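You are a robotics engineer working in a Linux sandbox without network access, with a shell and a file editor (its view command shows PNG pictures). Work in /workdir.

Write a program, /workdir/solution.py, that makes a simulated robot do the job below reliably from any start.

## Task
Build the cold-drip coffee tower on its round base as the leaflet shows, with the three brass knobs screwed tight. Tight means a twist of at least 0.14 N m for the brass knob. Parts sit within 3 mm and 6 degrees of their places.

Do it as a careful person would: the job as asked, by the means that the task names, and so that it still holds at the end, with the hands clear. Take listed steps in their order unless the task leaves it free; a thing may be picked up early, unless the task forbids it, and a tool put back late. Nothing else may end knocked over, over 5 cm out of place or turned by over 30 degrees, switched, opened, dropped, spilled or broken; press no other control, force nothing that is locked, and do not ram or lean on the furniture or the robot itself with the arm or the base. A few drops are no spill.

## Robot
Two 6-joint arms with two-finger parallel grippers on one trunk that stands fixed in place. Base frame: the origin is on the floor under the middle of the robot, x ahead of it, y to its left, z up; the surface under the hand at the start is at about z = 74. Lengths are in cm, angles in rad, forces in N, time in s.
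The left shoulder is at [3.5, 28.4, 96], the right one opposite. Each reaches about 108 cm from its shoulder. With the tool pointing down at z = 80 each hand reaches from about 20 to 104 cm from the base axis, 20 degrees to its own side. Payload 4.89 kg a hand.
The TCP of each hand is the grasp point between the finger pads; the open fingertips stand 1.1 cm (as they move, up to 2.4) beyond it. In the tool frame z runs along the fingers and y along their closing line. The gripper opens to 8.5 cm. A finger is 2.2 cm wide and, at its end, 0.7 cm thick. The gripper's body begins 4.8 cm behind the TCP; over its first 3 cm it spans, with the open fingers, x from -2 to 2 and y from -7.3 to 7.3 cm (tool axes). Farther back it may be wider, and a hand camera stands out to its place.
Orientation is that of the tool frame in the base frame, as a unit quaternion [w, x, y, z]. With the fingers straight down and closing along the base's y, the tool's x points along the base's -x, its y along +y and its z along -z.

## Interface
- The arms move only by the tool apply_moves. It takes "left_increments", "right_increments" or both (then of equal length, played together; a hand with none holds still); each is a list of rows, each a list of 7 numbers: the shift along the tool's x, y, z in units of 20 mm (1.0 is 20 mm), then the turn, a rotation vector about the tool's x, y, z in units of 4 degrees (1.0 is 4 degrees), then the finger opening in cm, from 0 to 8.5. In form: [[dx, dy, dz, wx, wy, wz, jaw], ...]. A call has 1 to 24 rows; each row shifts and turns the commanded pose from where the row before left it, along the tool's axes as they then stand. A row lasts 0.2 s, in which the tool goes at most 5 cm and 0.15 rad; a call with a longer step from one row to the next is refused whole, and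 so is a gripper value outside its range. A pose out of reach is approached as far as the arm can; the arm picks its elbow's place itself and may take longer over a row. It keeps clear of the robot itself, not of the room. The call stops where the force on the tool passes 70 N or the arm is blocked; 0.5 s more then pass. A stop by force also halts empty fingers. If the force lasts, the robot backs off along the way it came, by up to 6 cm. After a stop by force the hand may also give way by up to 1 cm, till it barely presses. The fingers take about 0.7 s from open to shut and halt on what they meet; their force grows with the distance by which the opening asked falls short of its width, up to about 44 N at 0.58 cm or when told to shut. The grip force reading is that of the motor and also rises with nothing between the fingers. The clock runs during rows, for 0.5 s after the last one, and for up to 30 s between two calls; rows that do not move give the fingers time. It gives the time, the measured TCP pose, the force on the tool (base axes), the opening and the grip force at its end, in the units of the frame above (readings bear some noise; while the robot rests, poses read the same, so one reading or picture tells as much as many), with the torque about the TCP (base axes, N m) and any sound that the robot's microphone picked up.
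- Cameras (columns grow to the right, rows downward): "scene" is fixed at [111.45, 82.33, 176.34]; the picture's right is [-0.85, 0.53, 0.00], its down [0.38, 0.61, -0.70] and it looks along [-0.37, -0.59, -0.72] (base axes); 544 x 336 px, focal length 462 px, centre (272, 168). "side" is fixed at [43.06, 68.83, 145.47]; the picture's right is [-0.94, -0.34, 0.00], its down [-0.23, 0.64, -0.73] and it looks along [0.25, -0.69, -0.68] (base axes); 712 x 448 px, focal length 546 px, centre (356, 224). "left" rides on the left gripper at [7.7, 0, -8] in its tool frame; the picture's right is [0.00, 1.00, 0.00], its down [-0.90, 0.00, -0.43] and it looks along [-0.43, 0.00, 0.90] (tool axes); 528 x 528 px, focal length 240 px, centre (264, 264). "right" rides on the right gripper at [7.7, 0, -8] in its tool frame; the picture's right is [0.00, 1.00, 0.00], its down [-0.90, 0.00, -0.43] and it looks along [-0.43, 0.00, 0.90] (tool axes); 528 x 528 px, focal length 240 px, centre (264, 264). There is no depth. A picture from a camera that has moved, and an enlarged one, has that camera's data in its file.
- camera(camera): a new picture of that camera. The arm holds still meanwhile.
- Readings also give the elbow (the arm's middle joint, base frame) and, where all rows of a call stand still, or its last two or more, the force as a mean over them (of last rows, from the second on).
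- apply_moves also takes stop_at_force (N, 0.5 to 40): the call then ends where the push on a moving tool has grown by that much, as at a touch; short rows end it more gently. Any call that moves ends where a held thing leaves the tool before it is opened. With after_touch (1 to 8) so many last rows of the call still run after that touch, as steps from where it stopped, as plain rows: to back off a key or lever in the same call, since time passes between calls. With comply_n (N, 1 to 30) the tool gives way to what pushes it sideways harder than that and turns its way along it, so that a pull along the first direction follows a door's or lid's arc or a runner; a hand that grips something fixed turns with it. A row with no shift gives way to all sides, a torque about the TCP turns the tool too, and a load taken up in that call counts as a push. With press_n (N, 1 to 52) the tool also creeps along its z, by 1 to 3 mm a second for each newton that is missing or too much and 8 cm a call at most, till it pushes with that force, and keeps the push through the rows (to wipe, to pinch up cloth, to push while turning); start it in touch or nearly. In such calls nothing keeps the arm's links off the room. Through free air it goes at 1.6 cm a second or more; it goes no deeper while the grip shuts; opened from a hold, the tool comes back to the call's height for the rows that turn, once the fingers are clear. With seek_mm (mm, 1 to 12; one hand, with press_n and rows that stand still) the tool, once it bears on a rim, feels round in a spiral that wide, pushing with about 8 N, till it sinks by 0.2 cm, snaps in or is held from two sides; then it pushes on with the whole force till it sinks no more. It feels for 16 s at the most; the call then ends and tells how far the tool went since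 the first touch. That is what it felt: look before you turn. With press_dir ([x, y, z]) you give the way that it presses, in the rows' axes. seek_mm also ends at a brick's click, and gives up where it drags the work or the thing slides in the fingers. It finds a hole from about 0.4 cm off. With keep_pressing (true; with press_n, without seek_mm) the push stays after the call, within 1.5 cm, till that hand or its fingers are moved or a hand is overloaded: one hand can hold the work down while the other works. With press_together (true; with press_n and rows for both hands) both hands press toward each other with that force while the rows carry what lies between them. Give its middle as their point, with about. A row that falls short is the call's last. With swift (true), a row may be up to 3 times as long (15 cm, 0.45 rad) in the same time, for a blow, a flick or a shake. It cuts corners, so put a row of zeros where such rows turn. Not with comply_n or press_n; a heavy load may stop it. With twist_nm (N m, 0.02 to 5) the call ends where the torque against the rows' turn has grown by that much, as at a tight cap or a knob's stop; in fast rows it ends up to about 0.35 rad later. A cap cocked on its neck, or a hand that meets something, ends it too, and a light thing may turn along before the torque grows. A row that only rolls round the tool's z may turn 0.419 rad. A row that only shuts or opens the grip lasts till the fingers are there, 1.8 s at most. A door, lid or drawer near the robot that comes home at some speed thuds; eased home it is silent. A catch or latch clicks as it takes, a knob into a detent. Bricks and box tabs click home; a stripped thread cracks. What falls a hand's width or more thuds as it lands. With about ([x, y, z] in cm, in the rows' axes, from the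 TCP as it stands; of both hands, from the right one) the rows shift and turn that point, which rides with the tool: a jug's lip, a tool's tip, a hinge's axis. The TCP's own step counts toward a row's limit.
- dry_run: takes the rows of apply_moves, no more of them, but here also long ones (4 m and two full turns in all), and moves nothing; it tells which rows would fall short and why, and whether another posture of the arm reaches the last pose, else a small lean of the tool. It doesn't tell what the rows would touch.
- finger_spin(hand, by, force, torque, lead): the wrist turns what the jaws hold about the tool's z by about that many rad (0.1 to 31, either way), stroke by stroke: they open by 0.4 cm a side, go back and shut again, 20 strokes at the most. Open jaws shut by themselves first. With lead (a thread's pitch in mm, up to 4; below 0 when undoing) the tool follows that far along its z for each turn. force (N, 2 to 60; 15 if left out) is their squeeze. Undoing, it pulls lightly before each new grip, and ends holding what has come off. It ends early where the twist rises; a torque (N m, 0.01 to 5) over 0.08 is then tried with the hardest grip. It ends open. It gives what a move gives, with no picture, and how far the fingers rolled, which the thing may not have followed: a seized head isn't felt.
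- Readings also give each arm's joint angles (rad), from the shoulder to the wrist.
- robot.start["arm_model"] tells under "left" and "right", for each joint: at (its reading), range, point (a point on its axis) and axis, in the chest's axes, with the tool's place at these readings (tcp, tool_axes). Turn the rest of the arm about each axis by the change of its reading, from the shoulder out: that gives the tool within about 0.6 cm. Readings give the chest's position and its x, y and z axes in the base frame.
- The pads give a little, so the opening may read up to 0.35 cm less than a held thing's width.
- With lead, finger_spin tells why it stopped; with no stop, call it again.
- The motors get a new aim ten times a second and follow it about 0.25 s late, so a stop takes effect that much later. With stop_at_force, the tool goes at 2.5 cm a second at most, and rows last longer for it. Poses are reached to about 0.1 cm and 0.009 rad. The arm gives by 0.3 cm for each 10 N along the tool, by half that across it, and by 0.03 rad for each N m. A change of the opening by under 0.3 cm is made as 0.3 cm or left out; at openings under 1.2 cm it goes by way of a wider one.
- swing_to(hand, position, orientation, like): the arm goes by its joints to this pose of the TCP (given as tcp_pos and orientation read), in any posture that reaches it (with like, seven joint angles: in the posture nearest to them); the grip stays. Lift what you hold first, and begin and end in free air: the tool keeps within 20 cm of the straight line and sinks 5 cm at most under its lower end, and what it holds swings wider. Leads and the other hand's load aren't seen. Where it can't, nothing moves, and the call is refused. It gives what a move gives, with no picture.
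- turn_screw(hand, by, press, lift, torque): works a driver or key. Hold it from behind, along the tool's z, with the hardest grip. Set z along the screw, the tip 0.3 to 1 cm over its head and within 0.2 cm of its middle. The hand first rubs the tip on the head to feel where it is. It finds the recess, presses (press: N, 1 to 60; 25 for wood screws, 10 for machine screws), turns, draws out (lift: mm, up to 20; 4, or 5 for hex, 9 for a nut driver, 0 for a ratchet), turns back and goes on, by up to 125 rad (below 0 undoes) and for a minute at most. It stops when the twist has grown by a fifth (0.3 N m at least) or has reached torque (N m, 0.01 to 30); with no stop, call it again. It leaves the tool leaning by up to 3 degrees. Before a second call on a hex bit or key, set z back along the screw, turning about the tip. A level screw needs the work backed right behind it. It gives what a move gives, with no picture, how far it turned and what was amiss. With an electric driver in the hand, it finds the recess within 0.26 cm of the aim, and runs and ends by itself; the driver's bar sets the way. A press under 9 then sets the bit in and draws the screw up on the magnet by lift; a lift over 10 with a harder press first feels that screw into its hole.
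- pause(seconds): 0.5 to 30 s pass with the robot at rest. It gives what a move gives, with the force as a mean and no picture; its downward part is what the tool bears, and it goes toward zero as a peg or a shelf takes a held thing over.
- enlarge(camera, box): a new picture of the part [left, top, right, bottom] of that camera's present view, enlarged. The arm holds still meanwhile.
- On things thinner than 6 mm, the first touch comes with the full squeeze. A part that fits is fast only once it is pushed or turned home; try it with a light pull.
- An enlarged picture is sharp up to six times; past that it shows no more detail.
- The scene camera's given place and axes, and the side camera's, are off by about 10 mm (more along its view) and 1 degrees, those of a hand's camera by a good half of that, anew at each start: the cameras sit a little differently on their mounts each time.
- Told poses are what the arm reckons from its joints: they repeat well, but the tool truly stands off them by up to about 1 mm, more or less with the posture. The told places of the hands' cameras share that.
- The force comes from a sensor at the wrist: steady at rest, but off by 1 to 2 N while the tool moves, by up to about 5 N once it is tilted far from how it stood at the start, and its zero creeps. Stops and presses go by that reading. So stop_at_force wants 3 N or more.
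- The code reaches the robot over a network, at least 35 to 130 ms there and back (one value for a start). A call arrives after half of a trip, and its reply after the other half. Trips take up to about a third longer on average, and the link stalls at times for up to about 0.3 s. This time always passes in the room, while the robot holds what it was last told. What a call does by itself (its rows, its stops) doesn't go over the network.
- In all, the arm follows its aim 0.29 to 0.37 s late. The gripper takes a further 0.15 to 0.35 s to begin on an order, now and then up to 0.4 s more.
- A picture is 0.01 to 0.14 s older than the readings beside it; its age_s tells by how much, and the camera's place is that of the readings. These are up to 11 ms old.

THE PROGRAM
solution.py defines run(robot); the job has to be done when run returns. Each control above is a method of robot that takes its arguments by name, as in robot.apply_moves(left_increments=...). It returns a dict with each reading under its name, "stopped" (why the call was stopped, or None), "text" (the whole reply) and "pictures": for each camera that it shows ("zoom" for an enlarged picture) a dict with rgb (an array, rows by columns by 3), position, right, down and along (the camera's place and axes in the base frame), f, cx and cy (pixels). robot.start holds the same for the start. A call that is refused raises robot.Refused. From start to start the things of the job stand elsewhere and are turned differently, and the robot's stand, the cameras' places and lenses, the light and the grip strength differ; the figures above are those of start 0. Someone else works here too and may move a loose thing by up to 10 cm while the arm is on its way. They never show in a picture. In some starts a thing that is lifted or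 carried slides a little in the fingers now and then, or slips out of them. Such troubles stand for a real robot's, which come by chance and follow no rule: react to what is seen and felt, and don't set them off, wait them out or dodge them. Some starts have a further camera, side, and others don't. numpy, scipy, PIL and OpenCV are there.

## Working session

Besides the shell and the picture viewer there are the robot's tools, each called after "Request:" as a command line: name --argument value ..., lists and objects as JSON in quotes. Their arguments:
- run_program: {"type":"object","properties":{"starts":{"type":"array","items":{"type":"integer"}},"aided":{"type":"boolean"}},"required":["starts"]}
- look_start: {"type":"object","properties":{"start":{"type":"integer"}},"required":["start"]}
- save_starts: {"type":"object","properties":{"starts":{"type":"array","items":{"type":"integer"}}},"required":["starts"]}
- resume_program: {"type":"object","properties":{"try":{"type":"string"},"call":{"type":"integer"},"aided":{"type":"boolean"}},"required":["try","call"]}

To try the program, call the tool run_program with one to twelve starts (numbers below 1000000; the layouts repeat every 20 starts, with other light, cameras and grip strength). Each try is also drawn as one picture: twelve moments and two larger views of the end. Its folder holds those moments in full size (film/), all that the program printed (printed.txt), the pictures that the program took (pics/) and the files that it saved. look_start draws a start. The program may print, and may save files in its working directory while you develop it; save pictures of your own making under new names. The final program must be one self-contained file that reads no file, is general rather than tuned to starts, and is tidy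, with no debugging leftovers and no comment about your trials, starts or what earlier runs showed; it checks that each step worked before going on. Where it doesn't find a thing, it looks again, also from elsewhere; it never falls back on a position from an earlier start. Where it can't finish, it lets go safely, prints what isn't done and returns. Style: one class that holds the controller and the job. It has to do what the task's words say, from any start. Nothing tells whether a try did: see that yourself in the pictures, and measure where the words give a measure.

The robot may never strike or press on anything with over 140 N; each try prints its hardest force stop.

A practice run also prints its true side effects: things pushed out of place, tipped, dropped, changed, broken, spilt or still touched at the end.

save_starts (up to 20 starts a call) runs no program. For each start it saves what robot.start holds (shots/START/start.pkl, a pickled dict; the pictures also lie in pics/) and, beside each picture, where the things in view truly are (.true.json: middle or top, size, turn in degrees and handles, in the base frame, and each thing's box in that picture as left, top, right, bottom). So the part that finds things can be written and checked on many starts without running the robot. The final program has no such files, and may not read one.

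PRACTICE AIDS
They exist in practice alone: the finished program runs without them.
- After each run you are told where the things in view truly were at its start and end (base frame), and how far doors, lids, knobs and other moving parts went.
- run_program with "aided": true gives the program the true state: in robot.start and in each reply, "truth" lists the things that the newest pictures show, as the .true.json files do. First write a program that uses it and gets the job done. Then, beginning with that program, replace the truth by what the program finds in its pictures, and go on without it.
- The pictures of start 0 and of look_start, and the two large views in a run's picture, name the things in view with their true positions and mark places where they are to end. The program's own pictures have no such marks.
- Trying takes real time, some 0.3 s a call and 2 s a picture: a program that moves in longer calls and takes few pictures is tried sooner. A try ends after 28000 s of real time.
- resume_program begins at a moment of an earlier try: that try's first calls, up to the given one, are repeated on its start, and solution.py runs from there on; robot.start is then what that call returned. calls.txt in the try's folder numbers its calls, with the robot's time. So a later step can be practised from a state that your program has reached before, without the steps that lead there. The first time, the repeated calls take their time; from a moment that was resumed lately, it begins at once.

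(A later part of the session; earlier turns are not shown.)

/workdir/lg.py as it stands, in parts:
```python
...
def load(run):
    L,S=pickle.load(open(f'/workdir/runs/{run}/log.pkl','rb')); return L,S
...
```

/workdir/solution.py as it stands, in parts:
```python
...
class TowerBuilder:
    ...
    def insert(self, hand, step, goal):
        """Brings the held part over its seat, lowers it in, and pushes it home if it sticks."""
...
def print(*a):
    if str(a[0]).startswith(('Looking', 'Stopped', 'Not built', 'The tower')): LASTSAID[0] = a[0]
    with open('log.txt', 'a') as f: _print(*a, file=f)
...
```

```bash
cd /workdir && cat src/30_vision.py
```

```text
# ---------------------------------------------------------------- seeing

CAMERA_PLACE = np.array([7.7, 0.0, -8.0])   # in the tool's frame
CAMERA_PITCH = 0.445                        # between its line of sight and the tool's z
CAMERA = pose_of(CAMERA_PLACE, turn(-Y * CAMERA_PITCH) @ turn(Z * np.pi / 2))
PICTURE_SIZE, FOCAL_LENGTH = 528, 240
ARM_TO_ARM = (0.15,) * 3 + (0.005,) * 3     # how far the two arms' reckonings may disagree
COLOUR_WEIGHTS = (1.0, 1.4, 1.4)
FAINT = 0.08                                # the step in a picture that counts as half an edge


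def colour_planes(rgb):
    """Brightness, redness and yellowness, on log scales so that shade leaves the last two alone."""
    r, g, b = np.moveaxis(np.log(cv2.GaussianBlur(rgb.astype(np.float32), (0, 0), 0.8) + 12), -1, 0)
    return np.dstack([(r + g + b) / 3, r - g, g - b])


def project(view, points):
    local = carry(inverse(view.pose), points)
    return view.middle + view.f * local[..., :2] / np.maximum(local[..., 2:], 1e-3)


def sample(view, points, image=None):
    """The colours at which a view shows points, and which of them lie in the picture."""
    pixels = (project(view, points) - 0.5).astype(np.float32)
    colours = cv2.remap(view.image if image is None else image, pixels.reshape(len(pixels), -1, 2), None,
                        cv2.INTER_LINEAR, borderMode=cv2.BORDER_REPLICATE)
    return colours.reshape(*pixels.shape[:-1], -1), ((pixels > 1) & (pixels < PICTURE_SIZE - 2)).all(-1)


def edge_field(colours):
    """The edges in a picture: their strength times the cosine and the sine of twice their direction."""
    dx, dy = (cv2.Sobel(colours, -1, *order, scale=0.25) * np.float32(COLOUR_WEIGHTS) for order in ((1, 0), (0, 1)))
    xx, yy, xy = (dx * dx).sum(2), (dy * dy).sum(2), (dx * dy).sum(2)
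    return np.dstack([xx - yy, 2 * xy]) / (xx + yy + np.float32(FAINT ** 2))[..., None]


def behind_fingers(view, points):
    """Which points the camera's own gripper hides."""
    to_tool = inverse(view.tool)
    eye, local = carry(to_tool, view.pose[:3, 3]), carry(to_tool, points)
    hidden = np.zeros(local.shape[:-1], bool)
    for x in (2.0, 1.2, 0.4, -0.4, -1.2):
        share = (eye[0] - x) / np.maximum(eye[0] - local[..., 0], 1e-6)
        y, z = (np.abs(eye[1] + share * (local[..., 1] - eye[1])), eye[2] + share * (local[..., 2] - eye[2]))
        tip = tip_length(view.gap)
        pad = (x < 1.5) & (z < tip + 0.1) & (y > view.gap / 2 - 0.05) & (y < view.gap / 2 + 1.6)
        links = (z < tip - 3.2) & ((y > view.gap / 2 - 0.1 + 0.7 * np.minimum(z - tip + 4.5, 0)) | (z < -4.3))
        hidden |= (share < 1) & (pad | links)
    return hidden


def behind_other_arm(view, points):
    middles, radii = view.other_arm
    sights, middles = points - view.pose[:3, 3], middles[0] - view.pose[:3, 3]
    along = np.minimum(unit(sights) @ middles.T, norm(sights)[:, None])
    aside = norm(middles) ** 2 - 2 * along * (unit(sights) @ middles.T) + along ** 2
    return ((aside < (1.1 * radii + 0.25) ** 2) & (along > 0)).any(1)


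def seen_edges(view, form, pose, screens=()):
    """The edge points of a part that a view shows, with their directions along and across the edge."""
    eye = view.pose[:3, 3]
    points, along = outline(form, carry(inverse(pose), eye))
    points, along = carry(pose, points), along @ pose[:3, :3].T
    across = np.cross(unit(points - eye), along)
    keep = (norm(across) > 0.2) & ~behind_fingers(view, points) & ~behind_other_arm(view, points)
    for screen in screens:
        if norm(screen.pose[:3, 3] - pose[:3, 3]) < 30:
            lines = carry(inverse(screen.pose), sight_lines(points[keep], eye))
            within_glass = screen.form.glass & (norm(lines[:, 0, :2]) < screen.form.radius)
            keep[keep] = within_glass | (depth_in(screen.form, lines).max(1) < 0.03)
    return points[keep], along[keep], unit(across[keep])


def find_edges(view, points, along, across, reach):
    """For each model point, the offset of the best edge across it within reach, and its strength (0 to 1)."""
    pixel = norm(points - view.pose[:3, 3]).mean() / view.f
    reach = max(reach, 1.5 * pixel)
    step = max(0.6 * pixel, reach / 16)
    count = int(np.ceil(reach / step))
    offsets = np.arange(-count - 3, count + 4) * step
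    line = points[:, None] + offsets[:, None] * across[:, None]
    colours, inside = zip(*(sample(view, line + s * along[:, None]) for s in (-0.07, 0.0, 0.07)))
    profile = np.mean(colours, 0) * COLOUR_WEIGHTS
    steps = norm(profile[:, 4:] - profile[:, :-4])
    before, here, after = steps[:, :-2], steps[:, 1:-1], steps[:, 2:]
    strength = here ** 2 / (here ** 2 + FAINT ** 2) * ((here >= before) & (here > after))
    merit = np.sqrt(here) * strength * np.exp(-2 * (offsets[3:-3] / reach) ** 2)
    best = (np.arange(len(points)), merit.argmax(1))
    fine = 0.5 * (after - before)[best] / np.maximum((2 * here - before - after)[best], 1e-6)
    return offsets[3:-3][best[1]] + step * np.clip(fine, -0.5, 0.5), strength[best] * inside[1].all(1), inside[1].all(1)


def edge_equations(view, form, pose, reach, screens=()):
    """One view's evidence on a part's pose: edge points, directions across, offsets and weights."""
    points, along, across = seen_edges(view, form, pose, screens)
    if len(points):
        offset, strength, inside = find_edges(view, points, along, across, reach)
        return points[inside], across[inside], offset[inside], strength[inside]
    return points, across, np.zeros(0), np.zeros(0)


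def robust_step(rows, offsets, weights, scale, prior, drift):
    """Least squares that discounts outliers; drift is how far the unknowns have left their priors."""
    step = np.zeros(rows.shape[1])
    stiffness = 1 / np.square(prior)
    for width in (2.0, 1.2, 0.8, 0.8):
        w = weights / (1 + ((offsets - rows @ step) / (width * scale)) ** 2) ** 2 / (9 * scale ** 2)
        step = np.linalg.solve((rows.T * w) @ rows + np.diag(stiffness), (rows.T * w) @ offsets - stiffness * drift)
    return step


def nudged(pose, step, frame):
    """A pose after a shift and a turn, both given in the axes and about the origin of a frame."""
    pose = frame @ pose_of(step[:3], turn(step[3:6])) @ inverse(frame) @ pose
    return pose_of(pose[:3, 3], turn(turn_vector(pose)))


def motion_rows(points, across, frame):
    """How far edge points move across their edges for a small shift and turn in a frame."""
    return np.hstack([across @ frame[:3, :3], np.cross(points - frame[:3, 3], across) @ frame[:3, :3]])


def fit(views, form, pose, prior, reaches=(0.6, 0.4, 0.25, 0.15, 0.1, 0.1), frame=None, screens=()):
    """Fits a part's pose to the edges in views; returns it with the share of its edges that were found.

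    prior holds how far it may be off in shift and turn, along the axes of frame.
    """
    drift, quality = np.zeros(6), 0.0
    for reach in reaches if views else ():
        about = pose_of(carry(pose, form.height / 2 * Z)) if frame is None else frame
        found = [edge_equations(view, form, pose, reach, screens) for view in views]
        points, across, offsets, weights = (np.concatenate(column) for column in zip(*found))
        if len(points) < 12:
            return pose, 0.0
        rows = motion_rows(points, across, about)
        step = robust_step(rows, offsets, weights, 0.4 * reach, np.asarray(prior), drift)
        pose, drift = nudged(pose, step, about), drift + step
        quality = np.mean(weights * (np.abs(offsets - rows @ step) < 0.07))
    return pose, quality


def best_fit(fits):
    return max(fits, key=lambda result: result[1])


def fit_shelf(views, form, pose, screens):
    """Fits a shelf, again and again from poses turned a little each way, as its edges are easily mixed up."""
    fits = [fit(views, form, pose, PROPPED, screens=screens)]
    for _ in range(5):
        pose, quality = best_fit(fits)
        if quality < 0.88:
            fits += [fit(views, form, pose @ pose_of(axes=turn(nudge)), PROPPED, screens=screens)
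                     for nudge in ball_round(0, 0.08)]
    return pose, quality


def fit_jointly(own, side, unknowns, screens, reaches=(0.4, 0.3, 0.2, 0.15, 0.1)):
    """Fits parts to two views at once, and with them how far the side view's arm is off from the other.

    Each unknown is a part, a prior and the frame of that prior. The parts' poses and trusts are updated.
    """
    parts, priors, frames = zip(*unknowns)
    priors, frames = np.concatenate([*priors, ARM_TO_ARM]), [*frames, pose_of(own.tool[:3, 3])]
    drift = np.zeros(len(priors))
    for reach in reaches:
        found = []
        for (index, part), view in product(enumerate(parts), (own, side)):
            points, across, offsets, weights = edge_equations(view, part.form, part.pose, reach, without(screens, part))
            rows = np.zeros((len(points), len(frames), 6))
            rows[:, index] = motion_rows(points, across, frames[index])
            rows[:, -1] = -motion_rows(points, across, frames[-1]) * (view is side)
            found.append((rows.reshape(-1, len(priors)), offsets, weights, np.full(len(points), index)))
        rows, offsets, weights, owners = (np.concatenate(column) for column in zip(*found))
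        step = robust_step(rows, offsets, weights, 0.4 * reach, priors, drift)
        for thing, frame, nudge in zip([*parts, side], frames, step.reshape(-1, 6)):
            thing.pose = nudged(thing.pose, nudge, frame)
        drift += step
    matched = weights * (np.abs(offsets - rows @ step) < 0.07)
    for index, part in enumerate(parts):
        part.trust = matched[owners == index].sum() / max(np.sum(owners == index), 12)


def slid_poses(views, part, pads, screens, count):
    """The poses to which a part has most likely slid and swung between the pads of a gripper."""
    slides = np.array([(x, 0, z) for x, z in product(np.arange(-1.5, 1.51, 0.1), repeat=2)]) @ pads[:3, :3].T
    swings = np.arange(-0.4, 0.4, 0.12 / max(part.form.height, 2 * part.form.radius))
    moves = [pads @ pose_of(axes=turn(Y * swing)) @ inverse(pads) for swing in swings]
    scores = np.zeros((len(moves), len(slides)))
    for view in views:
        points, along, _ = seen_edges(view, part.form, part.pose, screens)
        points, along = points[::len(points) // 120 + 1], along[::len(points) // 120 + 1]
        field = cv2.GaussianBlur(edge_field(view.image), (0, 0), 0.05 * view.f / norm((pads - view.pose)[:3, 3]))
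        for score, move in zip(scores, moves if len(points) else ()):
            swung = carry(move, points)
            run = project(view, swung + 0.01 * along @ move[:3, :3].T) - project(view, swung)
            angles = 2 * np.arctan2(run[:, 0], -run[:, 1])
            edges, inside = sample(view, swung + slides[:, None], field)
            score += np.mean(inside * (edges[..., 0] * np.cos(angles) + edges[..., 1] * np.sin(angles)), 1)
    poses, probe = [], part.form.edges[::len(part.form.edges) // 12, :3]
    for index in np.argsort(-scores, axis=None)[:3000]:
        pose = shifted(moves[index // len(slides)] @ part.pose, slides[index % len(slides)])
        if len(poses) < count and all(norm(carry(pose, probe) - carry(other, probe)).max() > 0.45 for other in poses):
            poses.append(pose)
    return poses


# ---------------------------------------------------------------- finding

TABLE = 74.0
CELL = 0.25
ON_TABLE = (1, 1, 1e-3, 1e-4, 1e-4, 1e-4)       # priors for fit
TURNED_ON_TABLE = (1, 1, 1e-3, 1e-4, 1e-4, 0.2)
PROPPED = (1, 1, 1, 0.15, 0.15, 0.2)


def table_tint(views):
    """The colour of the table top in a camera's views: that of most of their tan pixels."""
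    pixels = np.vstack([view.image[::4, ::4].reshape(-1, 3) for view in views])
    return np.median(pixels[(pixels[:, 2] > 0.22) & (pixels[:, 1] < 0.45)], 0)


def level_grid(middle, half_sizes):
    xs, ys = (np.arange(m - h, m + h, CELL) for m, h in zip(middle, half_sizes))
    return np.dstack(np.broadcast_arrays(xs[:, None], ys[None], 0.0))


def plan_view(view, grid, z):
    """A view redrawn on a level plane, less the table's colour, and where it shows that plane."""
    colours, inside = sample(view, grid + z * Z)
    inside[inside] = ~behind_fingers(view, grid[inside] + z * Z)
    return colours - view.table.astype(np.float32), inside.astype(np.float32)


def ring_kernel(inner, outer):
    size = int(outer / CELL) + 2
    a, b = np.mgrid[-size:size + 1, -size:size + 1] * CELL
    r = np.hypot(a, b)
    kernel = np.clip((outer - r) / CELL + 0.5, 0, 1) * np.clip((r - inner) / CELL + 0.5 + (inner <= 0), 0, 1)
    return (kernel / kernel.sum()).astype(np.float32), np.arctan2(a, b)


def ring_mean(image, inner, outer):
    return cv2.filter2D(image, -1, ring_kernel(inner, outer)[0], borderType=cv2.BORDER_CONSTANT)


def roundness(colours, inside, radius, slack):
    """How well the edges of a plan view follow a circle about each of its cells."""
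    kernel, angle = ring_kernel(radius - slack, radius + slack)
    return sum(cv2.filter2D(field * inside, -1, (kernel * wave).astype(np.float32), borderType=cv2.BORDER_CONSTANT)
               for field, wave in zip(cv2.split(edge_field(colours)), (np.cos(2 * angle), np.sin(2 * angle))))


def face_of(form):
    """The ring (inner radius, outer radius, z) on which a standing part shows its own colour."""
    if form.glass:
        return 1.0, 0.8 * form.rounds[0][0], form.height / 2
    if form.dome:
        return 0.0, 0.8 * form.radius, form.height - form.dome
    return max([bore[0] + 0.1 for bore in form.bores], default=0.0), form.radius - 0.15, form.height


def likeness(form, colour):
    """How much a colour, taken relative to the table's, is that of a part (0 to 1)."""
    size = norm(form.tint[1:])
    along = colour[..., 1:] @ form.tint[1:] / size
    aside = colour[..., 1:] @ np.array([-form.tint[2], form.tint[1]]) / size
    miss = ((colour[..., 0] - form.tint[0]) / 0.6) ** 2 + ((along - size) / (0.03 + 0.45 * size)) ** 2
    return np.exp(-0.5 * (miss + (aside / (0.05 + 0.25 * size)) ** 2))


def peaks(score, grid, count, apart):
    score, places = score.copy(), []
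    for _ in range(count):
        cell = np.unravel_index(score.argmax(), score.shape)
        if score[cell] <= 0.02:
            break
        places.append(grid[cell])
        score[norm(grid - grid[cell]) < apart] = 0
    return places


def likely_places(views, form, grid, foot, count):
    """Where a round part may stand with its foot at a height, the likeliest place first."""
    inner, outer, face_z = face_of(form)
    radius, _, rim_z = max(form.rounds, key=lambda piece: piece[2])
    total, seen = 0.0, 0.0
    for view in views:
        colours, inside = plan_view(view, grid, foot + rim_z)
        if inside.any():
            edge = roundness(colours, inside, radius, 0.12 + 0.03 * radius)
            share = ring_mean(inside, 0, radius + 0.3)
            if face_z != rim_z:
                colours, inside = plan_view(view, grid, foot + face_z)
            tint = ring_mean(colours * inside[..., None], inner, outer)
            tint /= ring_mean(inside, inner, outer)[..., None] + 1e-3
            total = total + share ** 2 * np.maximum(edge, 0) * (0.15 + likeness(form, tint))
            seen = seen + share ** 3
    return peaks(total / (seen + 0.4), grid, count, min(form.radius, 3.0)) if np.ndim(total) else []


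def showing(views, form, pose):
    """The views that show most of a part."""
    points = carry(pose, form.edges[::7, :3])
    return [v for v in views if np.mean(sample(v, points[None])[1] & ~behind_fingers(v, points)) > 0.7]


def colour_match(views, form, pose):
    inner, outer, z = face_of(form)
    points = carry(pose, np.linspace(inner, outer, 6)[1:-1, None, None] * radial(socket_angles(24)) + z * Z)
    matches = []
    for view in views:
        colours, inside = sample(view, points)
        inside &= ~behind_fingers(view, points)
        if inside.any():
            matches.append(likeness(form, np.median(colours[inside], 0) - view.table))
    return np.mean(matches) if matches else 0.0


def socket_yaw(views, form, pose):
    """The yaw at which the sockets of the base or a shelf fall on dark spots, and how dark the palest is."""
    angles = socket_angles(180)
    radii = SOCKET_RADIUS + np.linspace(-0.35, 0.35, 5)
    points = carry(pose, radii[:, None, None] * radial(angles) + form.height * Z)
    dark = []
    for view in views:
        colours, inside = sample(view, points)
        bright = colours[..., 0].mean(0)
        around = np.minimum(np.roll(bright, 6), np.roll(bright, -6))
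        dark.append(np.where(inside.all(0), around - bright, np.nan))
    dark = np.nansum(dark, 0) / np.maximum(np.isfinite(dark).sum(0), 1)
    dark = np.mean([np.roll(dark, k) for k in (-1, 0, 1)], 0).reshape(form.sockets, -1)
    best = np.minimum(dark, 0.5).mean(0).argmax()
    return angles[best], np.sort(dark[:, best])[form.sockets // 3]


def examine(views, name, pose):
    """Fits a part to where it roughly lies on the table; returns its pose and the trust in that (0 to 1)."""
    form = SHAPES[name]
    views = showing(views, form, pose)
    if not views:
        return pose, 0.0
    if not form.sockets:
        pose, quality = fit(views, form, pose, ON_TABLE, (0.4, 0.25, 0.15, 0.1))
        return pose, quality * np.sqrt(colour_match(views, form, pose))
    plain = shape(form.rounds, bores=form.bores)
    prior = (1, 1, 0.6, 1e-3, 1e-3, 0.2) if name == "base" else PROPPED
    leans = [0 * Z] if name == "base" else [0 * Z, *(0.15 * radial(socket_angles(3)))]
    guesses = [pose @ pose_of(3 * norm(lean) * Z, turn(lean)) for lean in leans]
    pose, quality = best_fit(fit(views, plain, guess, prior, (1, 0.8, 0.6, 0.4, 0.3)) for guess in guesses)
    for _ in range(2):
        pose = pose @ upright(0 * Z, socket_yaw(views, form, pose)[0])
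        pose, quality = fit(views, form, pose, prior, (0.6, 0.4, 0.25, 0.15, 0.1))
    six_holes = socket_yaw(views, SHAPES["middle shelf"], pose @ upright((form.height - 1.38) * Z))[1] > 0.15
    return pose, quality * (1.0 if six_holes == (form.sockets == 6) else 0.4)


def sightings_of(views, name, grid, table, count):
    """The places in a grid where a round part may be, as (trust, pose), the best first."""
    foot = table + (1.2 if "shelf" in name else 0.0)
    found = [examine(views, name, upright(place + foot * Z))[::-1]
             for place in likely_places(views, SHAPES[name], grid, foot, count)]
    return sorted(found, key=lambda sighting: -sighting[0])


def fit_mount(views, rough):
    """Finds how a hand's camera sits on its mount from views all round the base, whose pose is roughly known.

    Returns the mount, the base's pose and the share of its edges that they explain.
    """
    form, mount, drift, sighted = SHAPES["base"], np.eye(4), np.zeros(12), []
    base = upright([*rough[:2, 3], TABLE], yaw_of(rough))
    for view in views:
        for trust, pose in sightings_of([view], "base", level_grid(rough[:2, 3], (13, 13)), rough[2, 3], 1):
            if trust > 0.55:
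                pose = upright(pose[:3, 3], yaw_of(base) + wrap(yaw_of(pose) - yaw_of(base), 2 * np.pi / 3))
                sighted.append((view, inverse(view.pose) @ pose))
    if len(sighted) < 4:
        return mount, base, 0.0
    prior = np.array([2, 2, 0.08, 1e-3, 1e-3, 0.2] + [0.7] * 3 + [0.015] * 3)
    for stage, reach in enumerate((1.5, 0.6, 0.3, 0.2, 0.15, 0.1, 0.1, 0.1)):
        rows, offsets, weights = [], [], []
        for view, sighting in sighted:
            view.pose = view.told @ mount
            pose = view.pose @ sighting if stage < 3 else base
            points, across, offset, weight = edge_equations(view, form, pose, 0.1 if stage < 3 else reach)
            axes, arm = view.pose[:3, :3], points - view.pose[:3, 3]
            rows.append(np.hstack([across, np.cross(points - base[:3, 3], across),
                                   -across @ axes, -np.cross(arm, across) @ axes]))
            offsets.append(offset + np.sum(across * (points - carry(base @ inverse(pose), points)), 1))
            weights.append(weight)
        rows, offsets, weights = np.vstack(rows), np.concatenate(offsets), np.concatenate(weights)
        step = robust_step(rows, offsets, weights, 0.4 * reach, prior, drift)
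        base, mount = nudged(base, step, pose_of(base[:3, 3])), mount @ pose_of(step[6:9], turn(step[9:]))
        drift += step
    return mount, base, np.mean(weights * (np.abs(offsets - rows @ step) < 0.07))


def rack_pose(views, grid):
    """Where the rack stands, but for a half turn: where all views show wood at each of its six posts."""
    hull, seen = 1.0, 0
    for view in views:
        plans = [plan_view(view, grid, TABLE + z) for z in (4.5, 7.5, 10.5)]
        wood = np.min([np.clip(c[..., 1] / 0.2, 0, 1) * np.clip(-c[..., 0] / 0.2, 0, 1) for c, _ in plans], 0)
        inside = np.min([inside for _, inside in plans], 0)
        hull, seen = np.minimum(hull, np.where(inside > 0, ring_mean(wood, 0, 0.8), 1)), seen + inside
    hull = np.sqrt(np.maximum(hull * (seen >= 2), 0)).astype(np.float32)
    posts = [place for name, place in RACK if "post" in name]
    gaps = [(u, v, 0) for u in (-3, 3) for v in (-3, 0, 3)]
    best = (0.0, np.eye(4))
    for yaw in np.linspace(0, np.pi, 45, False):
        kernel = np.zeros((61, 61), np.float32)
        for places, weight in ((posts, 1), (gaps, -1)):
            kernel[tuple(np.round(carry(upright(0 * Z, yaw), places)[:, :2].T / CELL).astype(int) + 30)] = weight
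        score = cv2.filter2D(hull, -1, kernel, borderType=cv2.BORDER_CONSTANT)
        if score.max() > best[0]:
            best = (score.max(), upright(grid[np.unravel_index(score.argmax(), score.shape)] + TABLE * Z, yaw))
    return best[1]


def rack_parts(views, grid):
    """The rack, and the posts and the stem in it, the right way round."""
    rough, choices = rack_pose(views, grid), []
    for rack in (rough, rough @ upright(0 * Z, np.pi)):
        for reaches in ((0.9, 0.6, 0.35, 0.2), (0.5, 0.3, 0.2)):
            blocks = [part_at("rack", rack @ pose_of(u * X)) for u in (-3.75, 6.6)]
            posts = [part_at(name, rack @ pose_of(place)) for name, place in RACK[:6]]
            for post in posts:
                others = [other for other in blocks + posts if other is not post]
                post.pose, post.trust = fit(showing(views, post.form, post.pose), post.form, post.pose,
                                            TURNED_ON_TABLE, reaches, screens=others)
            rack = through([place for _, place in RACK[:6]], [post.pose[:3, 3] for post in posts],
                           [post.trust ** 3 + 1e-6 for post in posts])
        parts = [part_at(name, rack @ pose_of(place), np.mean([post.trust for post in posts])) for name, place in RACK]
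        choices.append((parts[0].trust, blocks, parts))
    return max(choices, key=lambda choice: choice[0])[1:]


def clutter_map(views, grid):
    """Which cells of a grid are anything but bare table."""
    odd, seen = 0.0, 0.0
    for view in views:
        colours, inside = plan_view(view, grid, TABLE)
        fine, coarse = (cv2.GaussianBlur(colours[..., 0], (0, 0), width) for width in (1.0, 3.0))
        odd = odd + inside * ((norm(colours[..., 1:]) > 0.16) | (np.abs(fine - coarse) > 0.09) | (coarse < -0.8))
        seen = seen + inside
    return (odd >= 0.6 * seen).astype(np.float32)
```

```bash
cd /workdir && cat src/40_hand.py; sed -n 140,156p src/20_shapes.py
```

```text
# ---------------------------------------------------------------- the arms

DOWN = np.diag([-1.0, 1.0, -1.0])   # the tool's axes with the fingers down and the camera toward the robot
SIDE = {"left": 1, "right": -1}
ARM_FOOT = {hand: np.array([6.0, 42.0 * SIDE[hand], 96.0]) for hand in HANDS}
UPPER_ARM, FOREARM, WRIST_OFFSET, WRIST_LINK, HAND_LENGTH = 42.5, 39.2, 13.3, 10.0, 24.2
WIDE_OPEN = 8.5


def tip_length(gap):
    """How far the fingertips stand beyond the TCP at an opening."""
    return np.sqrt(5.75 ** 2 - (gap / 2 - 0.55) ** 2) - 3.3


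def tool_axes(yaw, tilt):
    """The tool turned about the vertical, with its fingers tilted forward about their closing line."""
    return turn(Z * yaw) @ turn(-Y * tilt) @ DOWN


def heading(hand, place):
    return bearing(place - ARM_FOOT[hand])


def steering(hand, pose):
    """A tool pose as place, lean and yaw, with the yaw counted so that the wrist never passes its stop."""
    axes, ahead = pose[:3, :3] @ DOWN, heading(hand, pose[:3, 3])
    yaw = ahead + wrap(2 * np.arctan2(*Rotation.from_matrix(axes).as_quat()[2:]) - ahead)
    return np.array([*pose[:3, 3], *turn_vector(turn(-Z * yaw) @ axes)[:2], yaw])


def between(hand, start, end, step, eased=False):
    """The poses on the straight way from start to end, at most a step apart."""
    first, change = steering(hand, start), steering(hand, end) - steering(hand, start)
    steps = max(norm(change[:3]) / step, (norm(change[3:5]) + abs(change[5])) / 0.14, 1e-3)
    shares = np.linspace(0, 1, int(np.ceil(steps * (1.5 if eased else 1.0))) + 1)
    if eased:
        shares = shares ** 2 * (3 - 2 * shares)
    return [pose_of(v[:3], turn(Z * v[5]) @ turn([v[3], v[4], 0]) @ DOWN) for v in first + shares[:, None] * change]


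def detours(hand, ends):
    """Stops for a way between two poses: ever higher over them, then ever more aside and leaning as well."""
    lowest, chance = min(end[2, 3] for end in ends), np.random.default_rng(0)
    for stray, level in product(np.linspace(0, 1, 12), lowest + np.arange(0, 45, 3)):
        stops = []
        for end in ends:
            outward, (pull, aside, lean) = radial(heading(hand, end[:3, 3])), stray * chance.random(3)
            across = np.cross(outward, Z)
            shift = max(level - end[2, 3], 0) * Z - 12 * pull * outward + 24 * (aside - stray / 2) * across
            stops += [pose_of(end[:3, 3] + shift, turn(0.5 * lean * across) @ end[:3, :3])] if shift.any() else []
        yield stops


def low_ways(hand, start, middle):
    """Stops for a level way from a pose to the hand's own side of a tower with this middle, ever higher and wider."""
    spoke = (start[:3, 3] - middle) * (1, SIDE[hand], 0)
    first = wrap(bearing(spoke) - np.pi / 2) + np.pi / 2
    for rise, last, distance in product((0, 3, 6, 10), (min(first, 1.6), min(first, 2.1)), (18, 22, 26)):
        bend = middle + max(distance, (distance + norm(spoke)) / 2) * radial(SIDE[hand] * (first + last) / 2)
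        side = middle + distance * radial(SIDE[hand] * last)
        places = [start[:3, 3]] * (rise > 0) + [bend] * int(first - last > 0.9) + [side]
        yield [pose_of([*place[:2], start[2, 3] + rise], start[:3, :3]) for place in places]


def rows_through(poses, jaw):
    steps = [inverse(before) @ after for before, after in zip(poses, poses[1:])]
    return [[*(step[:3, 3] / 2).tolist(), *(np.degrees(turn_vector(step)) / 4).tolist(), jaw] for step in steps]


def arm_joints(hand, poses):
    """The joints from the wrist to the elbow for each tool pose, and the reach that the arm has to spare."""
    offset = SIDE[hand] * WRIST_OFFSET
    wrist = poses[:, :3, 3] - HAND_LENGTH * poses[:, :3, 2] - ARM_FOOT[hand]
    across = radial(bearing(wrist.T) + np.arcsin(np.clip(offset / norm(wrist[:, :2]), -1, 1)) + np.pi / 2)
    link = wrist - WRIST_LINK * unit(np.cross(poses[:, :3, 2], across))
    end = link + offset * across
    span = norm(end)[:, None]
    along = (UPPER_ARM ** 2 - FOREARM ** 2 + span ** 2) / (2 * span)
    elbow = along * unit(end) + np.sqrt(np.maximum(UPPER_ARM ** 2 - along ** 2, 0)) * np.cross(unit(end), across)
    return ARM_FOOT[hand] + np.stack([wrist, link, end, elbow], 1), UPPER_ARM + FOREARM - span[:, 0]


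def spare_reach(hand, poses):
    return arm_joints(hand, np.reshape(poses, (-1, 4, 4)))[1]


def hand_balls(gap):
    """Balls (x, y, z, radius) that fill the gripper and its camera, in the tool's frame."""
    tip, knuckle = tip_length(gap), 4.3 + gap / WIDE_OPEN
    half = [(x, gap / 2 + 0.65, tip - z, 0.65) for x in (-0.45, 0.45) for z in (0.65, 1.6, 2.6, 3.6)]
    half += [(x, gap / 2 + 0.35, tip - 0.3, 0.3) for x in (-0.8, 0.8)]
    half += [(0, gap / 2 + 1.4, tip - 5.0, 1.6), (0, knuckle, -6.3, 2.0), (0, knuckle, -8.5, 2.0), (0, 1.5, -6.9, 2.1)]
    middle = [(8.15, 0, -9.4, 2.5), (4.8, 0, -11, 2.0), (-4.1, 0, -9.7, 2.2)]
    middle += [(0, 0, -z, 4.2) for z in (11, 15, 19.5, 24, 27)]
    return np.vstack([half, np.multiply(half, (1, -1, 1, 1)), middle])


def arm_balls(hand, poses, gap, load=()):
    """The middles (poses x balls x 3) and radii of balls that fill an arm; load holds points in the tool's frame."""
    poses = np.reshape(poses, (-1, 4, 4))
    balls = np.vstack([hand_balls(gap), *([*point, 0.2] for point in load)])
    middles = [balls[:, :3] @ poses[:, :3, :3].transpose(0, 2, 1) + poses[:, None, :3, 3]]
    joints = arm_joints(hand, poses)[0]
    for index, shares in enumerate(((0.5, 1.0, 1.3), (0.4, 0.8, 1.15), np.linspace(0.1, 1, 8))):
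        middles.append(joints[:, index, None] + np.array(shares)[:, None] * np.diff(joints, axis=1)[:, index, None])
    middles = np.hstack(middles)
    return middles, np.append(balls[:, 3], np.full(middles.shape[1] - len(balls), 4.8))


def clearance(middles, radii, things, other_arm):
    """For each pose of an arm, the least gap between its balls and things, the table or the other arm."""
    gaps = np.where(radii > 1, middles[..., 2] - TABLE, np.inf)
    for thing in things:
        near = norm(middles - thing.pose[:3, 3]) < thing.form.radius + thing.form.height + 10
        gaps[near] = np.minimum(gaps[near], -depth_in(thing.form, carry(inverse(thing.pose), middles[near])))
    large = other_arm[1] > 1
    apart = cdist(middles.reshape(-1, 3), other_arm[0][0, large]) - other_arm[1][large] - 3.0
    return (np.minimum(gaps, apart.min(1).reshape(gaps.shape)) - radii).min(1)


# ---------------------------------------------------------------- the leaflet

def hold(width, floor, depth, side=0.0):
    """A grip from above: how wide the part is there, how low on it a fingertip may reach, how far the tips
    reach past the middle of the grip, and how far that middle lies from the part's axis."""
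    return Record(width=width, floor=floor, depth=depth, side=side)


SHELF_HOLD = hold(5.87, 0.2, 0.6, side=5.01)    # one finger in the middle hole and one on the rim
HOLDS = {
    "coaster": hold(5.8, 0.42, 0.35), "carafe": hold(5.7, 4.6, 1.3), "funnel": hold(5.6, 0.95, 0.4),
    "long post": hold(2.0, 10.7, 1.5), "middle shelf": SHELF_HOLD, "brew cylinder": hold(4.55, 5.8, 1.3),
    "basket": hold(5.0, 4.8, 1.3), "shower disk": hold(5.0, 0.87, 0.36), "short post": hold(2.0, 8.0, 1.3),
    "top shelf": SHELF_HOLD, "knob": hold(2.06, 0.3, 0.5), "flask": hold(5.75, 7.3, 1.3),
    "valve stem": hold(1.2, 10.9, 1.1), "flask lid": hold(5.7, 0.92, 0.45),
}


def step_of(name, support, seat, catches, socket=None, home=0.25, guide=None, play=0.45):
    """A part goes with its foot at the height seat over its support's. On its way down it can catch at the
    heights catches over that seat, first on its guide if it has one. It is in when it is below the height home
    and no further aside than play."""
    return Record(name=name, support=support, seat=seat, catches=catches, socket=socket, home=home, guide=guide,
                  play=play)


STEPS = [Record(number=number, **vars(step)) for number, step in enumerate([
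    step_of("base", None, 0.0, []),
    step_of("coaster", "base", 2.0, [0.4]),
    step_of("carafe", "base", 3.2, [0.1], play=0.2),
    step_of("funnel", "carafe", 6.5, [0.8]),
    *(step_of("long post", "base", 1.3, [1.1], angle) for angle in socket_angles(3)),
    step_of("middle shelf", "long post", 13.6, [1.1]),
    step_of("brew cylinder", "middle shelf", -2.17, [3.55]),
    step_of("basket", "brew cylinder", 3.0, [5.5]),
    step_of("shower disk", "basket", 5.97, [0.75]),
    *(step_of("short post", "middle shelf", 0.3, [1.1], angle + np.pi / 3) for angle in socket_angles(3)),
    step_of("top shelf", "short post", 10.6, [2.5, 1.0]),
    *(step_of("knob", "top shelf", 1.4, [1.05], angle, home=0.85) for angle in socket_angles(3)),
    step_of("flask", "top shelf", -0.75, [2.15]),
    step_of("valve stem", "flask", 0.4, [9.6, 3.5]),
    step_of("flask lid", "flask", 9.2, [4.4, 0.8], guide="valve stem"),
])]


def last_step_for(name):
    return [step for step in STEPS if step.name == name][-1]


def carry_height(step):
    """How far over its seat a part is brought in from the side."""
    return step.catches[0] + 2.0


def in_rack(name):
    return any(name == kind for kind, _ in RACK)


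def named(things, *names):
    return [thing for thing in things if thing.name in names]


def symmetry(form):
    """How many ways round a part fits its place; 0 for any way."""
    return form.sockets or 4 * bool(form.squares)


def ways_round(form, pose):
    return [pose @ upright(0 * Z, angle) for angle in socket_angles(symmetry(form) or 18)]


def seat_on(tower, step):
    """The pose in which a step's part is to end; tower holds the parts that are in place, by step number."""
    supports = [tower[number].pose for number in sorted(tower) if tower[number].name == step.support]
    if len(supports) > 1:
        return through(SOCKET_RADIUS * radial(socket_angles(3)), [carry(pose, step.seat * Z) for pose in supports])
    if step.socket is None:
        return supports[0] @ pose_of(step.seat * Z)
    return supports[0] @ upright(step.seat * Z + SOCKET_RADIUS * radial(step.socket), step.socket)


def built_up(tower, step):
    """A tower as it will stand when a step's turn comes."""
    tower = dict(tower)
    for earlier in STEPS[1:step.number]:
        tower.setdefault(earlier.number, part_at(earlier.name, seat_on(tower, earlier)))
    return tower


# ---------------------------------------------------------------- grips

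TILTS = np.radians([0, 8, 16, -16, 24, 32, -32, 40])


def grip_pose(name, middle, tilt, depth):
    """The tool's pose in a part's frame when the fingertips reach a depth past a point of it."""
    return pose_of(middle, tool_axes(0, tilt)) @ pose_of((depth - tip_length(HOLDS[name].width)) * Z)


def grip_set(name, grips, costs, slack):
    """Grips repeated all round a part, what each costs, and the opening with which the fingers come to it."""
    spins = np.array([upright(0 * Z, spin) for spin in socket_angles(4 if SHAPES[name].squares else 18)])
    return Record(grips=(spins[:, None] @ np.array(grips)).reshape(-1, 4, 4), costs=np.tile(costs, len(spins)),
                  opening=min(HOLDS[name].width + slack, WIDE_OPEN))


@cache
def top_grips(name):
    """The usual grips on the top of a part, one set for each tilt."""
    grip, sets = HOLDS[name], []
    for tilt in TILTS:
        z = grip.floor + grip.depth * np.cos(tilt) + 1.1 * np.sin(abs(tilt))
        grips = [grip_pose(name, side * Y + z * Z, tilt, grip.depth) for side in sorted({grip.side, -grip.side})]
        sets.append(grip_set(name, grips, [10 * abs(tilt)] * len(grips), 1.6 if grip.side else 2.2))
    return sets


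@cache
def slant_grips(name):
    """Grips from any side and anywhere along a part, for one that has fallen; one set for each tilt."""
    form, width, sets = SHAPES[name], HOLDS[name].width, []
    bands = [piece[1:] for piece in (*form.rounds, *form.squares) if abs(2 * piece[0] - width) < 0.2]
    tip, balls = tip_length(width), hand_balls(width)
    for (low, high), tilt in product(bands, np.radians(np.arange(-150, 151, 7.5))):
        beyond, grips, costs = 0.7 if high - low < 3 else -1.0, [], []
        for z, depth in product(np.linspace(low - beyond, high + beyond, 7), np.arange(-0.5, 1.4, 0.2)):
            grip = grip_pose(name, z * Z, tilt, depth)
            band, body = (carry(inverse(grip), p) for p in (np.arange(low, high, 0.1)[:, None] * Z, form.body))
            covered = np.clip(np.minimum(1.1 - np.abs(band[:, 0]), tip - band[:, 2]), 0, 0.5).sum() / 5
            in_palm = (np.abs(body[:, 0]) < 2.4) & (body[:, 2] < tip - 5.2)
            in_part = depth_in(form, carry(grip, balls[:, :3])) + balls[:, 3] >= 0.25
            if covered > 0.2 and not in_palm.any() and not in_part.any():
                grips.append(grip)
                costs.append(7 + 1.5 / min(covered, 1.5) + 0.1 * abs(z - (low + 3 * high) / 4))
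        sets += [grip_set(name, grips, costs, 1.2)] if grips else []
    return sets


def hover_height(part, tools):
    """How far over tool poses that grip a part the fingertips are clear of it."""
    tips = tools[..., 2, 3] + tip_length(HOLDS[part.name].width) * tools[..., 2, 2] - 1.1 * np.abs(tools[..., 2, 0])
    return body_of(part)[:, 2].max() + 2.0 - tips


def drawn_back(poses, distance):
    """Tool poses moved as straight up as the fingers can slide along what is between them."""
    poses = np.array(poses)
    poses[..., :3, 3] += np.expand_dims(distance, -1) * unit(Z - poses[..., :3, 1] * poses[..., 2:3, 1])
    return poses


def grades(hand, poses, rise, gaps, things, other_arm, margin):
    """How good tool poses are, reached from rise above them; minus infinity where they will not do.

    gaps holds the fingers' openings, shut and open. The first of things is the base: far from it, where walls
    and the leaflet may stand, the hand may hardly lean outward.
    """
    lean, roll = np.arccos(np.clip(-poses[:, 2, 2], -1, 1)), np.abs(poses[:, 2, 1])
    ahead = bearing((poses[:, :3, 3] - ARM_FOOT[hand]).T)
    yaw = np.arctan2(-poses[:, 1, 0] - poses[:, 0, 1], poses[:, 1, 1] - poses[:, 0, 0])
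    twist = np.abs(wrap(yaw - ahead) + 0.3 * ahead)
    balls, handle = hand_balls(gaps[0]), -27 * poses[:, :3, 2]
    heights = poses[:, 2, :3] @ balls[:, :3].T + poses[:, 2, 3:] - balls[:, 3] - TABLE
    x, y, z = (poses[:, :3, 3] + handle - things[0].pose[:3, 3]).T
    outward = (x > 18) & (handle[:, 0] > 8) & (z < 32) | (np.abs(y) > 45) & (handle[:, 1] * np.sign(y) > 8)
    fine = (lean < 1.15) & (roll < 0.6) & (twist < 2.0) & (heights.min(1) > 0.12) & ~outward
    lowness = np.maximum(2.5 - heights[:, balls[:, 3] > 1.7].min(1), 0)
    grade = 12 - twist - 2 * roll - 4 * np.maximum(lean - 0.7, 0) - lowness
    if fine.any():
        ends = [drawn_back(poses, share * rise)[fine] for share in (0, 0.5, 1)]
        room = np.min([clearance(*arm_balls(hand, end, gaps[1]), things, other_arm) for end in ends], 0)
        reach = np.min([spare_reach(hand, end) for end in ends], 0)
        grade[fine] += 1.5 * np.minimum(room, 1.8) + 0.4 * np.minimum(reach, 4)
        fine[fine] = (room >= margin) & (reach >= 1.0)
    return np.where(fine, grade, -np.inf)
        sight = unit(eye - middle)
        across = unit(np.cross(Z, sight))
        axes = np.array([across, np.cross(sight, across), sight])
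        arc = circle_edge(form.dome, 0)
        arc = arc[arc[:, 1] > 0]
        edges.append(np.hstack([arc[:, :3] @ axes + middle, arc[:, 3:] @ axes]))
    edges = np.vstack(edges)
    if not form.glass:
        edges = edges[depth_in(form, sight_lines(edges[:, :3], eye)).max(1) < 0.01]
    return edges[:, :3], edges[:, 3:]


def sight_lines(points, eye):
    distances = np.concatenate([np.geomspace(0.06, 3, 16), np.arange(3.8, 24, 0.8)])
    return points[:, None] + np.minimum(distances, norm(eye - points)[:, None])[..., None] * unit(eye - points)[:, None]
```

```bash
cd /workdir && cat lg.py off.py res.py | head -120; python3 - <<'E'
import pickle, numpy as np
np.set_printoptions(precision=2, suppress=True, linewidth=200)
import sys; sys.path.insert(0,'.')
import solution
L,S=pickle.load(open('runs/026_start400/log.pkl','rb'))
for e in L:
    if e[0]=='call' and 531<=e[1]<=565:
        rows=e[3].get('left_increments') or e[3].get('right_increments')
        r=e[4]
        print(e[1],e[2][:5],len(rows or []),r['left_tcp_pos'],r['left_finger_gap'],r['left_finger_force'],r['left_ft_force'],r['left_moment'], r['left_joint angles'][3], r['stopped'])
E
```

```text
from dv import *
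import functools
@functools.cache
def load(run):
    L,S=pickle.load(open(f'/workdir/runs/{run}/log.pkl','rb')); return L,S
import functools,os
@functools.cache
def paths(run):
    ns=[e[1] for e in load(run)[0] if e[0]=='call' and e[2]=='enlarge']
    fs=sorted(glob.glob(f'/workdir/runs/{run}/pics/*_zoom.png'),key=lambda f:int(os.path.basename(f).split('_')[0]))
    if len(fs)!=len(ns): print('count',len(fs),len(ns))
    return dict(zip(ns[::-1],fs[::-1]))
def path_of(run,n): return paths(run)[n]
def view_of(run,d):
    v=Record(**d); v.rgb=np.array(Image.open(path_of(run,v.n)).convert('RGB')); v.image=colour_planes(v.rgb); return v
def views(run,L): return {e[1]['n']:e[1] for e in L if e[0]=='view'}
def show(run,ns,w=None,cols=4,scale=1):
    L,S=load(run); ims=[]
    for n in ns:
        fs=[e for e in L if e[0]=='fit' and any(v['n']==n for v in e[1])]
        if not fs: ims.append(view_of(run,views(run,L)[n]).rgb); continue
        a=None
        for e in fs:
            v=view_of(run,[v for v in e[1] if v['n']==n][0])
            if a is not None: v.rgb=a
            a=draw(v,[(SHAPES[e[2]],e[4][0])],1,[part_at(*t) for t in e[8]])
        ims.append(a)
    grid([i[::-1,::-1] for i in ims],min(cols,len(ims)),w=w)
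if __name__=='__main__':
    import sys; show(sys.argv[1],[int(x) for x in sys.argv[2:]],cols=3 if len(sys.argv)<9 else 4,w=None if len(sys.argv)<9 else 440)
from lg import *
import lg, dv
exec(open('/workdir/src/50_builder.py').read(), vars(dv))
from dv import *
def state(run,n=None):
    L,S=load(run); n=max(S) if n is None else n
    b=TowerBuilder.__new__(TowerBuilder); vars(b).update(pickle.loads(S[n]))
    old=isinstance(b.tower,list)
    if old: b.tower=dict(enumerate(b.tower)); b.failed_grips=[]; b.wary=False
    for p in b.things()+getattr(b,'lost',[])+[p for p in b.held.values() if p]: p.form=SHAPES[p.name]
    if getattr(b,'clutter',None) is not None: b.clutter=b.clutter.astype(np.float32)
    for part in b.loose if old else (): b.clutter[norm((b.whole_table() - middle_of(part))[..., :2]) < spread_of(part) + 1] = bool(part.form.sockets)
    return b,L
def getviews(run,L,ns,b):
    V=views(run,L); out=[]
    for n in ns:
        v=view_of(run,V[n]); v.pose=v.told@b.mount[v.hand]; v.table=b.table_tint[v.hand]; out.append(v)
    return out
def say(p): return '%s mid%s axis%s q%.2f' % (p.name, middle_of(p).round(1), p.pose[:3, 2].round(2), p.trust)
def sayplan(p):
    if not p: return None
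    s = steering(p.hand, p.part.pose @ p.grip); e = steering(p.hand, p.goal @ p.grip)
    return '%s %s grade %.1f grip z%.1f tilt %.0f pick %s lean %s yaw %.0f goal %s axis %s lean %s yaw %.0f' % (p.part.name, p.hand, p.grade, p.grip[2,3], np.degrees(np.arccos(-p.grip[2,2])), s[:3].round(1), np.degrees(s[3:5]).round(), np.degrees(s[5]), p.goal[:3, 3].round(1), p.goal[:3, 2].round(1), np.degrees(e[3:5]).round(), np.degrees(e[5]))
def tool_of(r,h):
    w,*v=r[h+'_orientation']; return pose_of(r[h+'_tcp_pos'],Rotation.from_quat([*v,w]).as_matrix())
def paths_of(L,lo,hi):
    last=None
    for e in L:
        if e[0]=='call' and 'left_orientation' in e[4]:
            if last and lo<=e[1]<=hi and e[2]=='apply_moves':
                h='left' if 'left_increments' in e[3] else 'right'; P=[tool_of(last,h)]
                for r in e[3][h+'_increments']: P.append(P[-1]@pose_of(2*np.array(r[:3]),turn(np.radians(4*np.array(r[3:6])))))
                yield e[1],h,np.array(P),e[4]
            last=e[4]
#!/usr/bin/env python3
# res.py "extra code" RUN CALL LAST [RUN CALL LAST ...]
import sys,pickle,zlib,base64,subprocess
a=sys.argv[2:]; out=''
for run,n,last in zip(a[::3],a[1::3],a[2::3]):
    L,S=pickle.load(open(f'runs/{run}/log.pkl','rb')); n=int(n); r=pickle.loads(S[n])['reading']
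    blob=base64.b64encode(zlib.compress(S[n])).decode()
    out+='MANY[%r] = (%d, %r, %s)\n'%(tuple(map(float,(*r['left_tcp_pos'],*r['right_tcp_pos']))),n,blob,last) if len(a)>3 else 'STATE = (%d, %r); LAST = %s\n'%(n,blob,last)
open('/tmp/o.py','w').write(out+sys.argv[1]+'\n')
subprocess.run(['./build.sh','dev.py','/tmp/o.py'])
531 apply 2 [75.48, -8.63, 105.53] 2.07 34.7 [-0.9, 0.7, -1.4] [-0.13, -0.14, -0.01] 0.552 None
532 apply 17 [75.45, -8.65, 104.78] 2.07 34.8 [-0.4, 0.3, 2.9] [-0.07, -0.07, 0.01] 0.579 None
533 apply 12 [75.41, -8.61, 104.74] 2.07 20.0 [1.1, -1.0, 6.6] [-0.11, -0.12, 0.01] 0.058 None
534 apply 24 [75.13, -8.85, 104.71] 3.04 0.1 [-0.3, 0.5, -0.7] [-0.07, -0.06, -0.01] 0.255 None
535 apply 21 [75.29, -8.4, 104.69] 2.03 20.4 [0.3, 0.2, -0.6] [-0.11, -0.1, 0.01] 0.44 None
536 apply 21 [75.02, -8.85, 104.61] 3.08 0.0 [-0.7, -0.1, -0.8] [0.01, -0.12, -0.01] 0.279 None
537 apply 21 [75.27, -8.37, 104.63] 2.07 19.5 [0.1, 0.0, -0.5] [-0.06, -0.1, 0.02] 0.45 None
538 apply 21 [74.93, -8.79, 104.58] 3.08 0.0 [-0.7, 0.2, -0.4] [-0.05, -0.11, -0.01] 0.326 None
539 apply 21 [75.22, -8.35, 104.6] 2.07 20.6 [0.0, 0.3, -0.9] [-0.17, -0.21, 0.02] 0.445 None
540 apply 21 [74.89, -8.78, 104.54] 3.04 0.0 [-0.4, 0.5, -0.7] [-0.09, -0.06, -0.02] 0.307 None
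541 apply 21 [75.16, -8.28, 104.54] 2.07 20.9 [0.4, 0.3, -1.1] [-0.16, -0.12, 0.0] 0.452 None
542 apply 21 [74.8, -8.75, 104.5] 3.08 0.0 [-0.4, -0.2, -0.5] [0.01, -0.07, -0.02] 0.342 None
543 apply 21 [75.05, -8.27, 104.54] 2.03 20.7 [0.7, 0.4, -0.9] [-0.14, -0.05, 0.0] 0.48 None
544 apply 21 [74.75, -8.73, 104.48] 3.08 0.1 [-0.2, 0.3, -0.7] [-0.07, -0.06, -0.03] 0.34 None
545 apply 21 [75.0, -8.21, 104.5] 2.07 20.2 [0.6, 0.1, 2.5] [-0.08, -0.13, 0.02] 0.49 None
546 apply 21 [74.69, -8.68, 104.44] 3.12 0.6 [0.8, 0.0, -0.7] [-0.07, 0.0, 0.0] 0.367 None
547 apply 21 [74.91, -8.16, 104.47] 2.07 19.9 [1.1, 0.6, 3.2] [-0.12, -0.1, 0.03] 0.501 None
548 apply 21 [74.62, -8.7, 104.43] 3.04 0.4 [0.5, -0.3, -0.6] [-0.08, 0.0, -0.01] 0.361 None
549 apply 21 [74.85, -8.11, 104.44] 2.07 20.4 [1.3, 0.8, 2.3] [-0.14, -0.04, 0.01] 0.499 None
550 apply 21 [74.54, -8.67, 104.36] 3.04 0.6 [0.0, -0.5, -0.7] [-0.12, -0.12, -0.04] 0.382 None
551 apply 21 [74.81, -8.09, 104.42] 2.07 20.5 [1.0, 1.1, 2.2] [-0.15, -0.04, 0.02] 0.511 None
552 apply 21 [74.49, -8.64, 104.33] 3.04 0.1 [0.5, -0.8, -0.9] [-0.06, -0.03, -0.01] 0.394 None
553 apply 21 [74.71, -8.04, 104.38] 2.07 20.4 [0.6, 0.9, 1.9] [-0.15, -0.12, 0.01] 0.522 None
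554 apply 21 [74.39, -8.6, 104.27] 3.04 0.1 [0.9, -0.8, -0.9] [-0.07, 0.03, -0.01] 0.407 None
555 apply 21 [74.6, -8.04, 104.33] 2.07 19.8 [1.6, 1.2, 2.0] [-0.07, -0.04, 0.04] 0.524 None
556 apply 21 [74.33, -8.57, 104.31] 3.12 0.2 [0.3, -1.5, -1.3] [0.03, -0.06, -0.02] 0.419 None
557 apply 21 [74.58, -8.01, 104.22] 2.03 20.3 [0.9, 0.7, -1.1] [-0.13, -0.16, 0.02] 0.524 None
558 apply 21 [74.26, -8.48, 104.26] 3.12 0.0 [-0.2, -0.8, -1.2] [-0.07, -0.13, -0.04] 0.422 None
559 apply 21 [74.48, -7.96, 104.28] 2.03 20.2 [1.2, 1.6, 1.4] [-0.15, -0.09, 0.03] 0.531 None
560 apply 21 [74.23, -8.47, 104.18] 3.08 0.2 [-0.2, -1.1, -0.7] [-0.03, -0.13, -0.03] 0.431 None
561 apply 21 [74.37, -7.92, 104.22] 2.03 20.6 [1.0, 1.5, 1.4] [-0.13, -0.04, 0.03] 0.553 None
562 apply 21 [74.15, -8.46, 104.13] 3.08 0.0 [-0.2, -1.3, -1.0] [-0.01, -0.04, -0.03] 0.443 None
563 apply 21 [74.32, -7.9, 104.13] 1.87 0.1 [-0.3, 1.9, -0.8] [-0.1, -0.14, 0.04] 0.562 NoneTraceback (most recent call last):
  File "<stdin>", line 10, in <module>
KeyError: 'left_tcp_pos'
```

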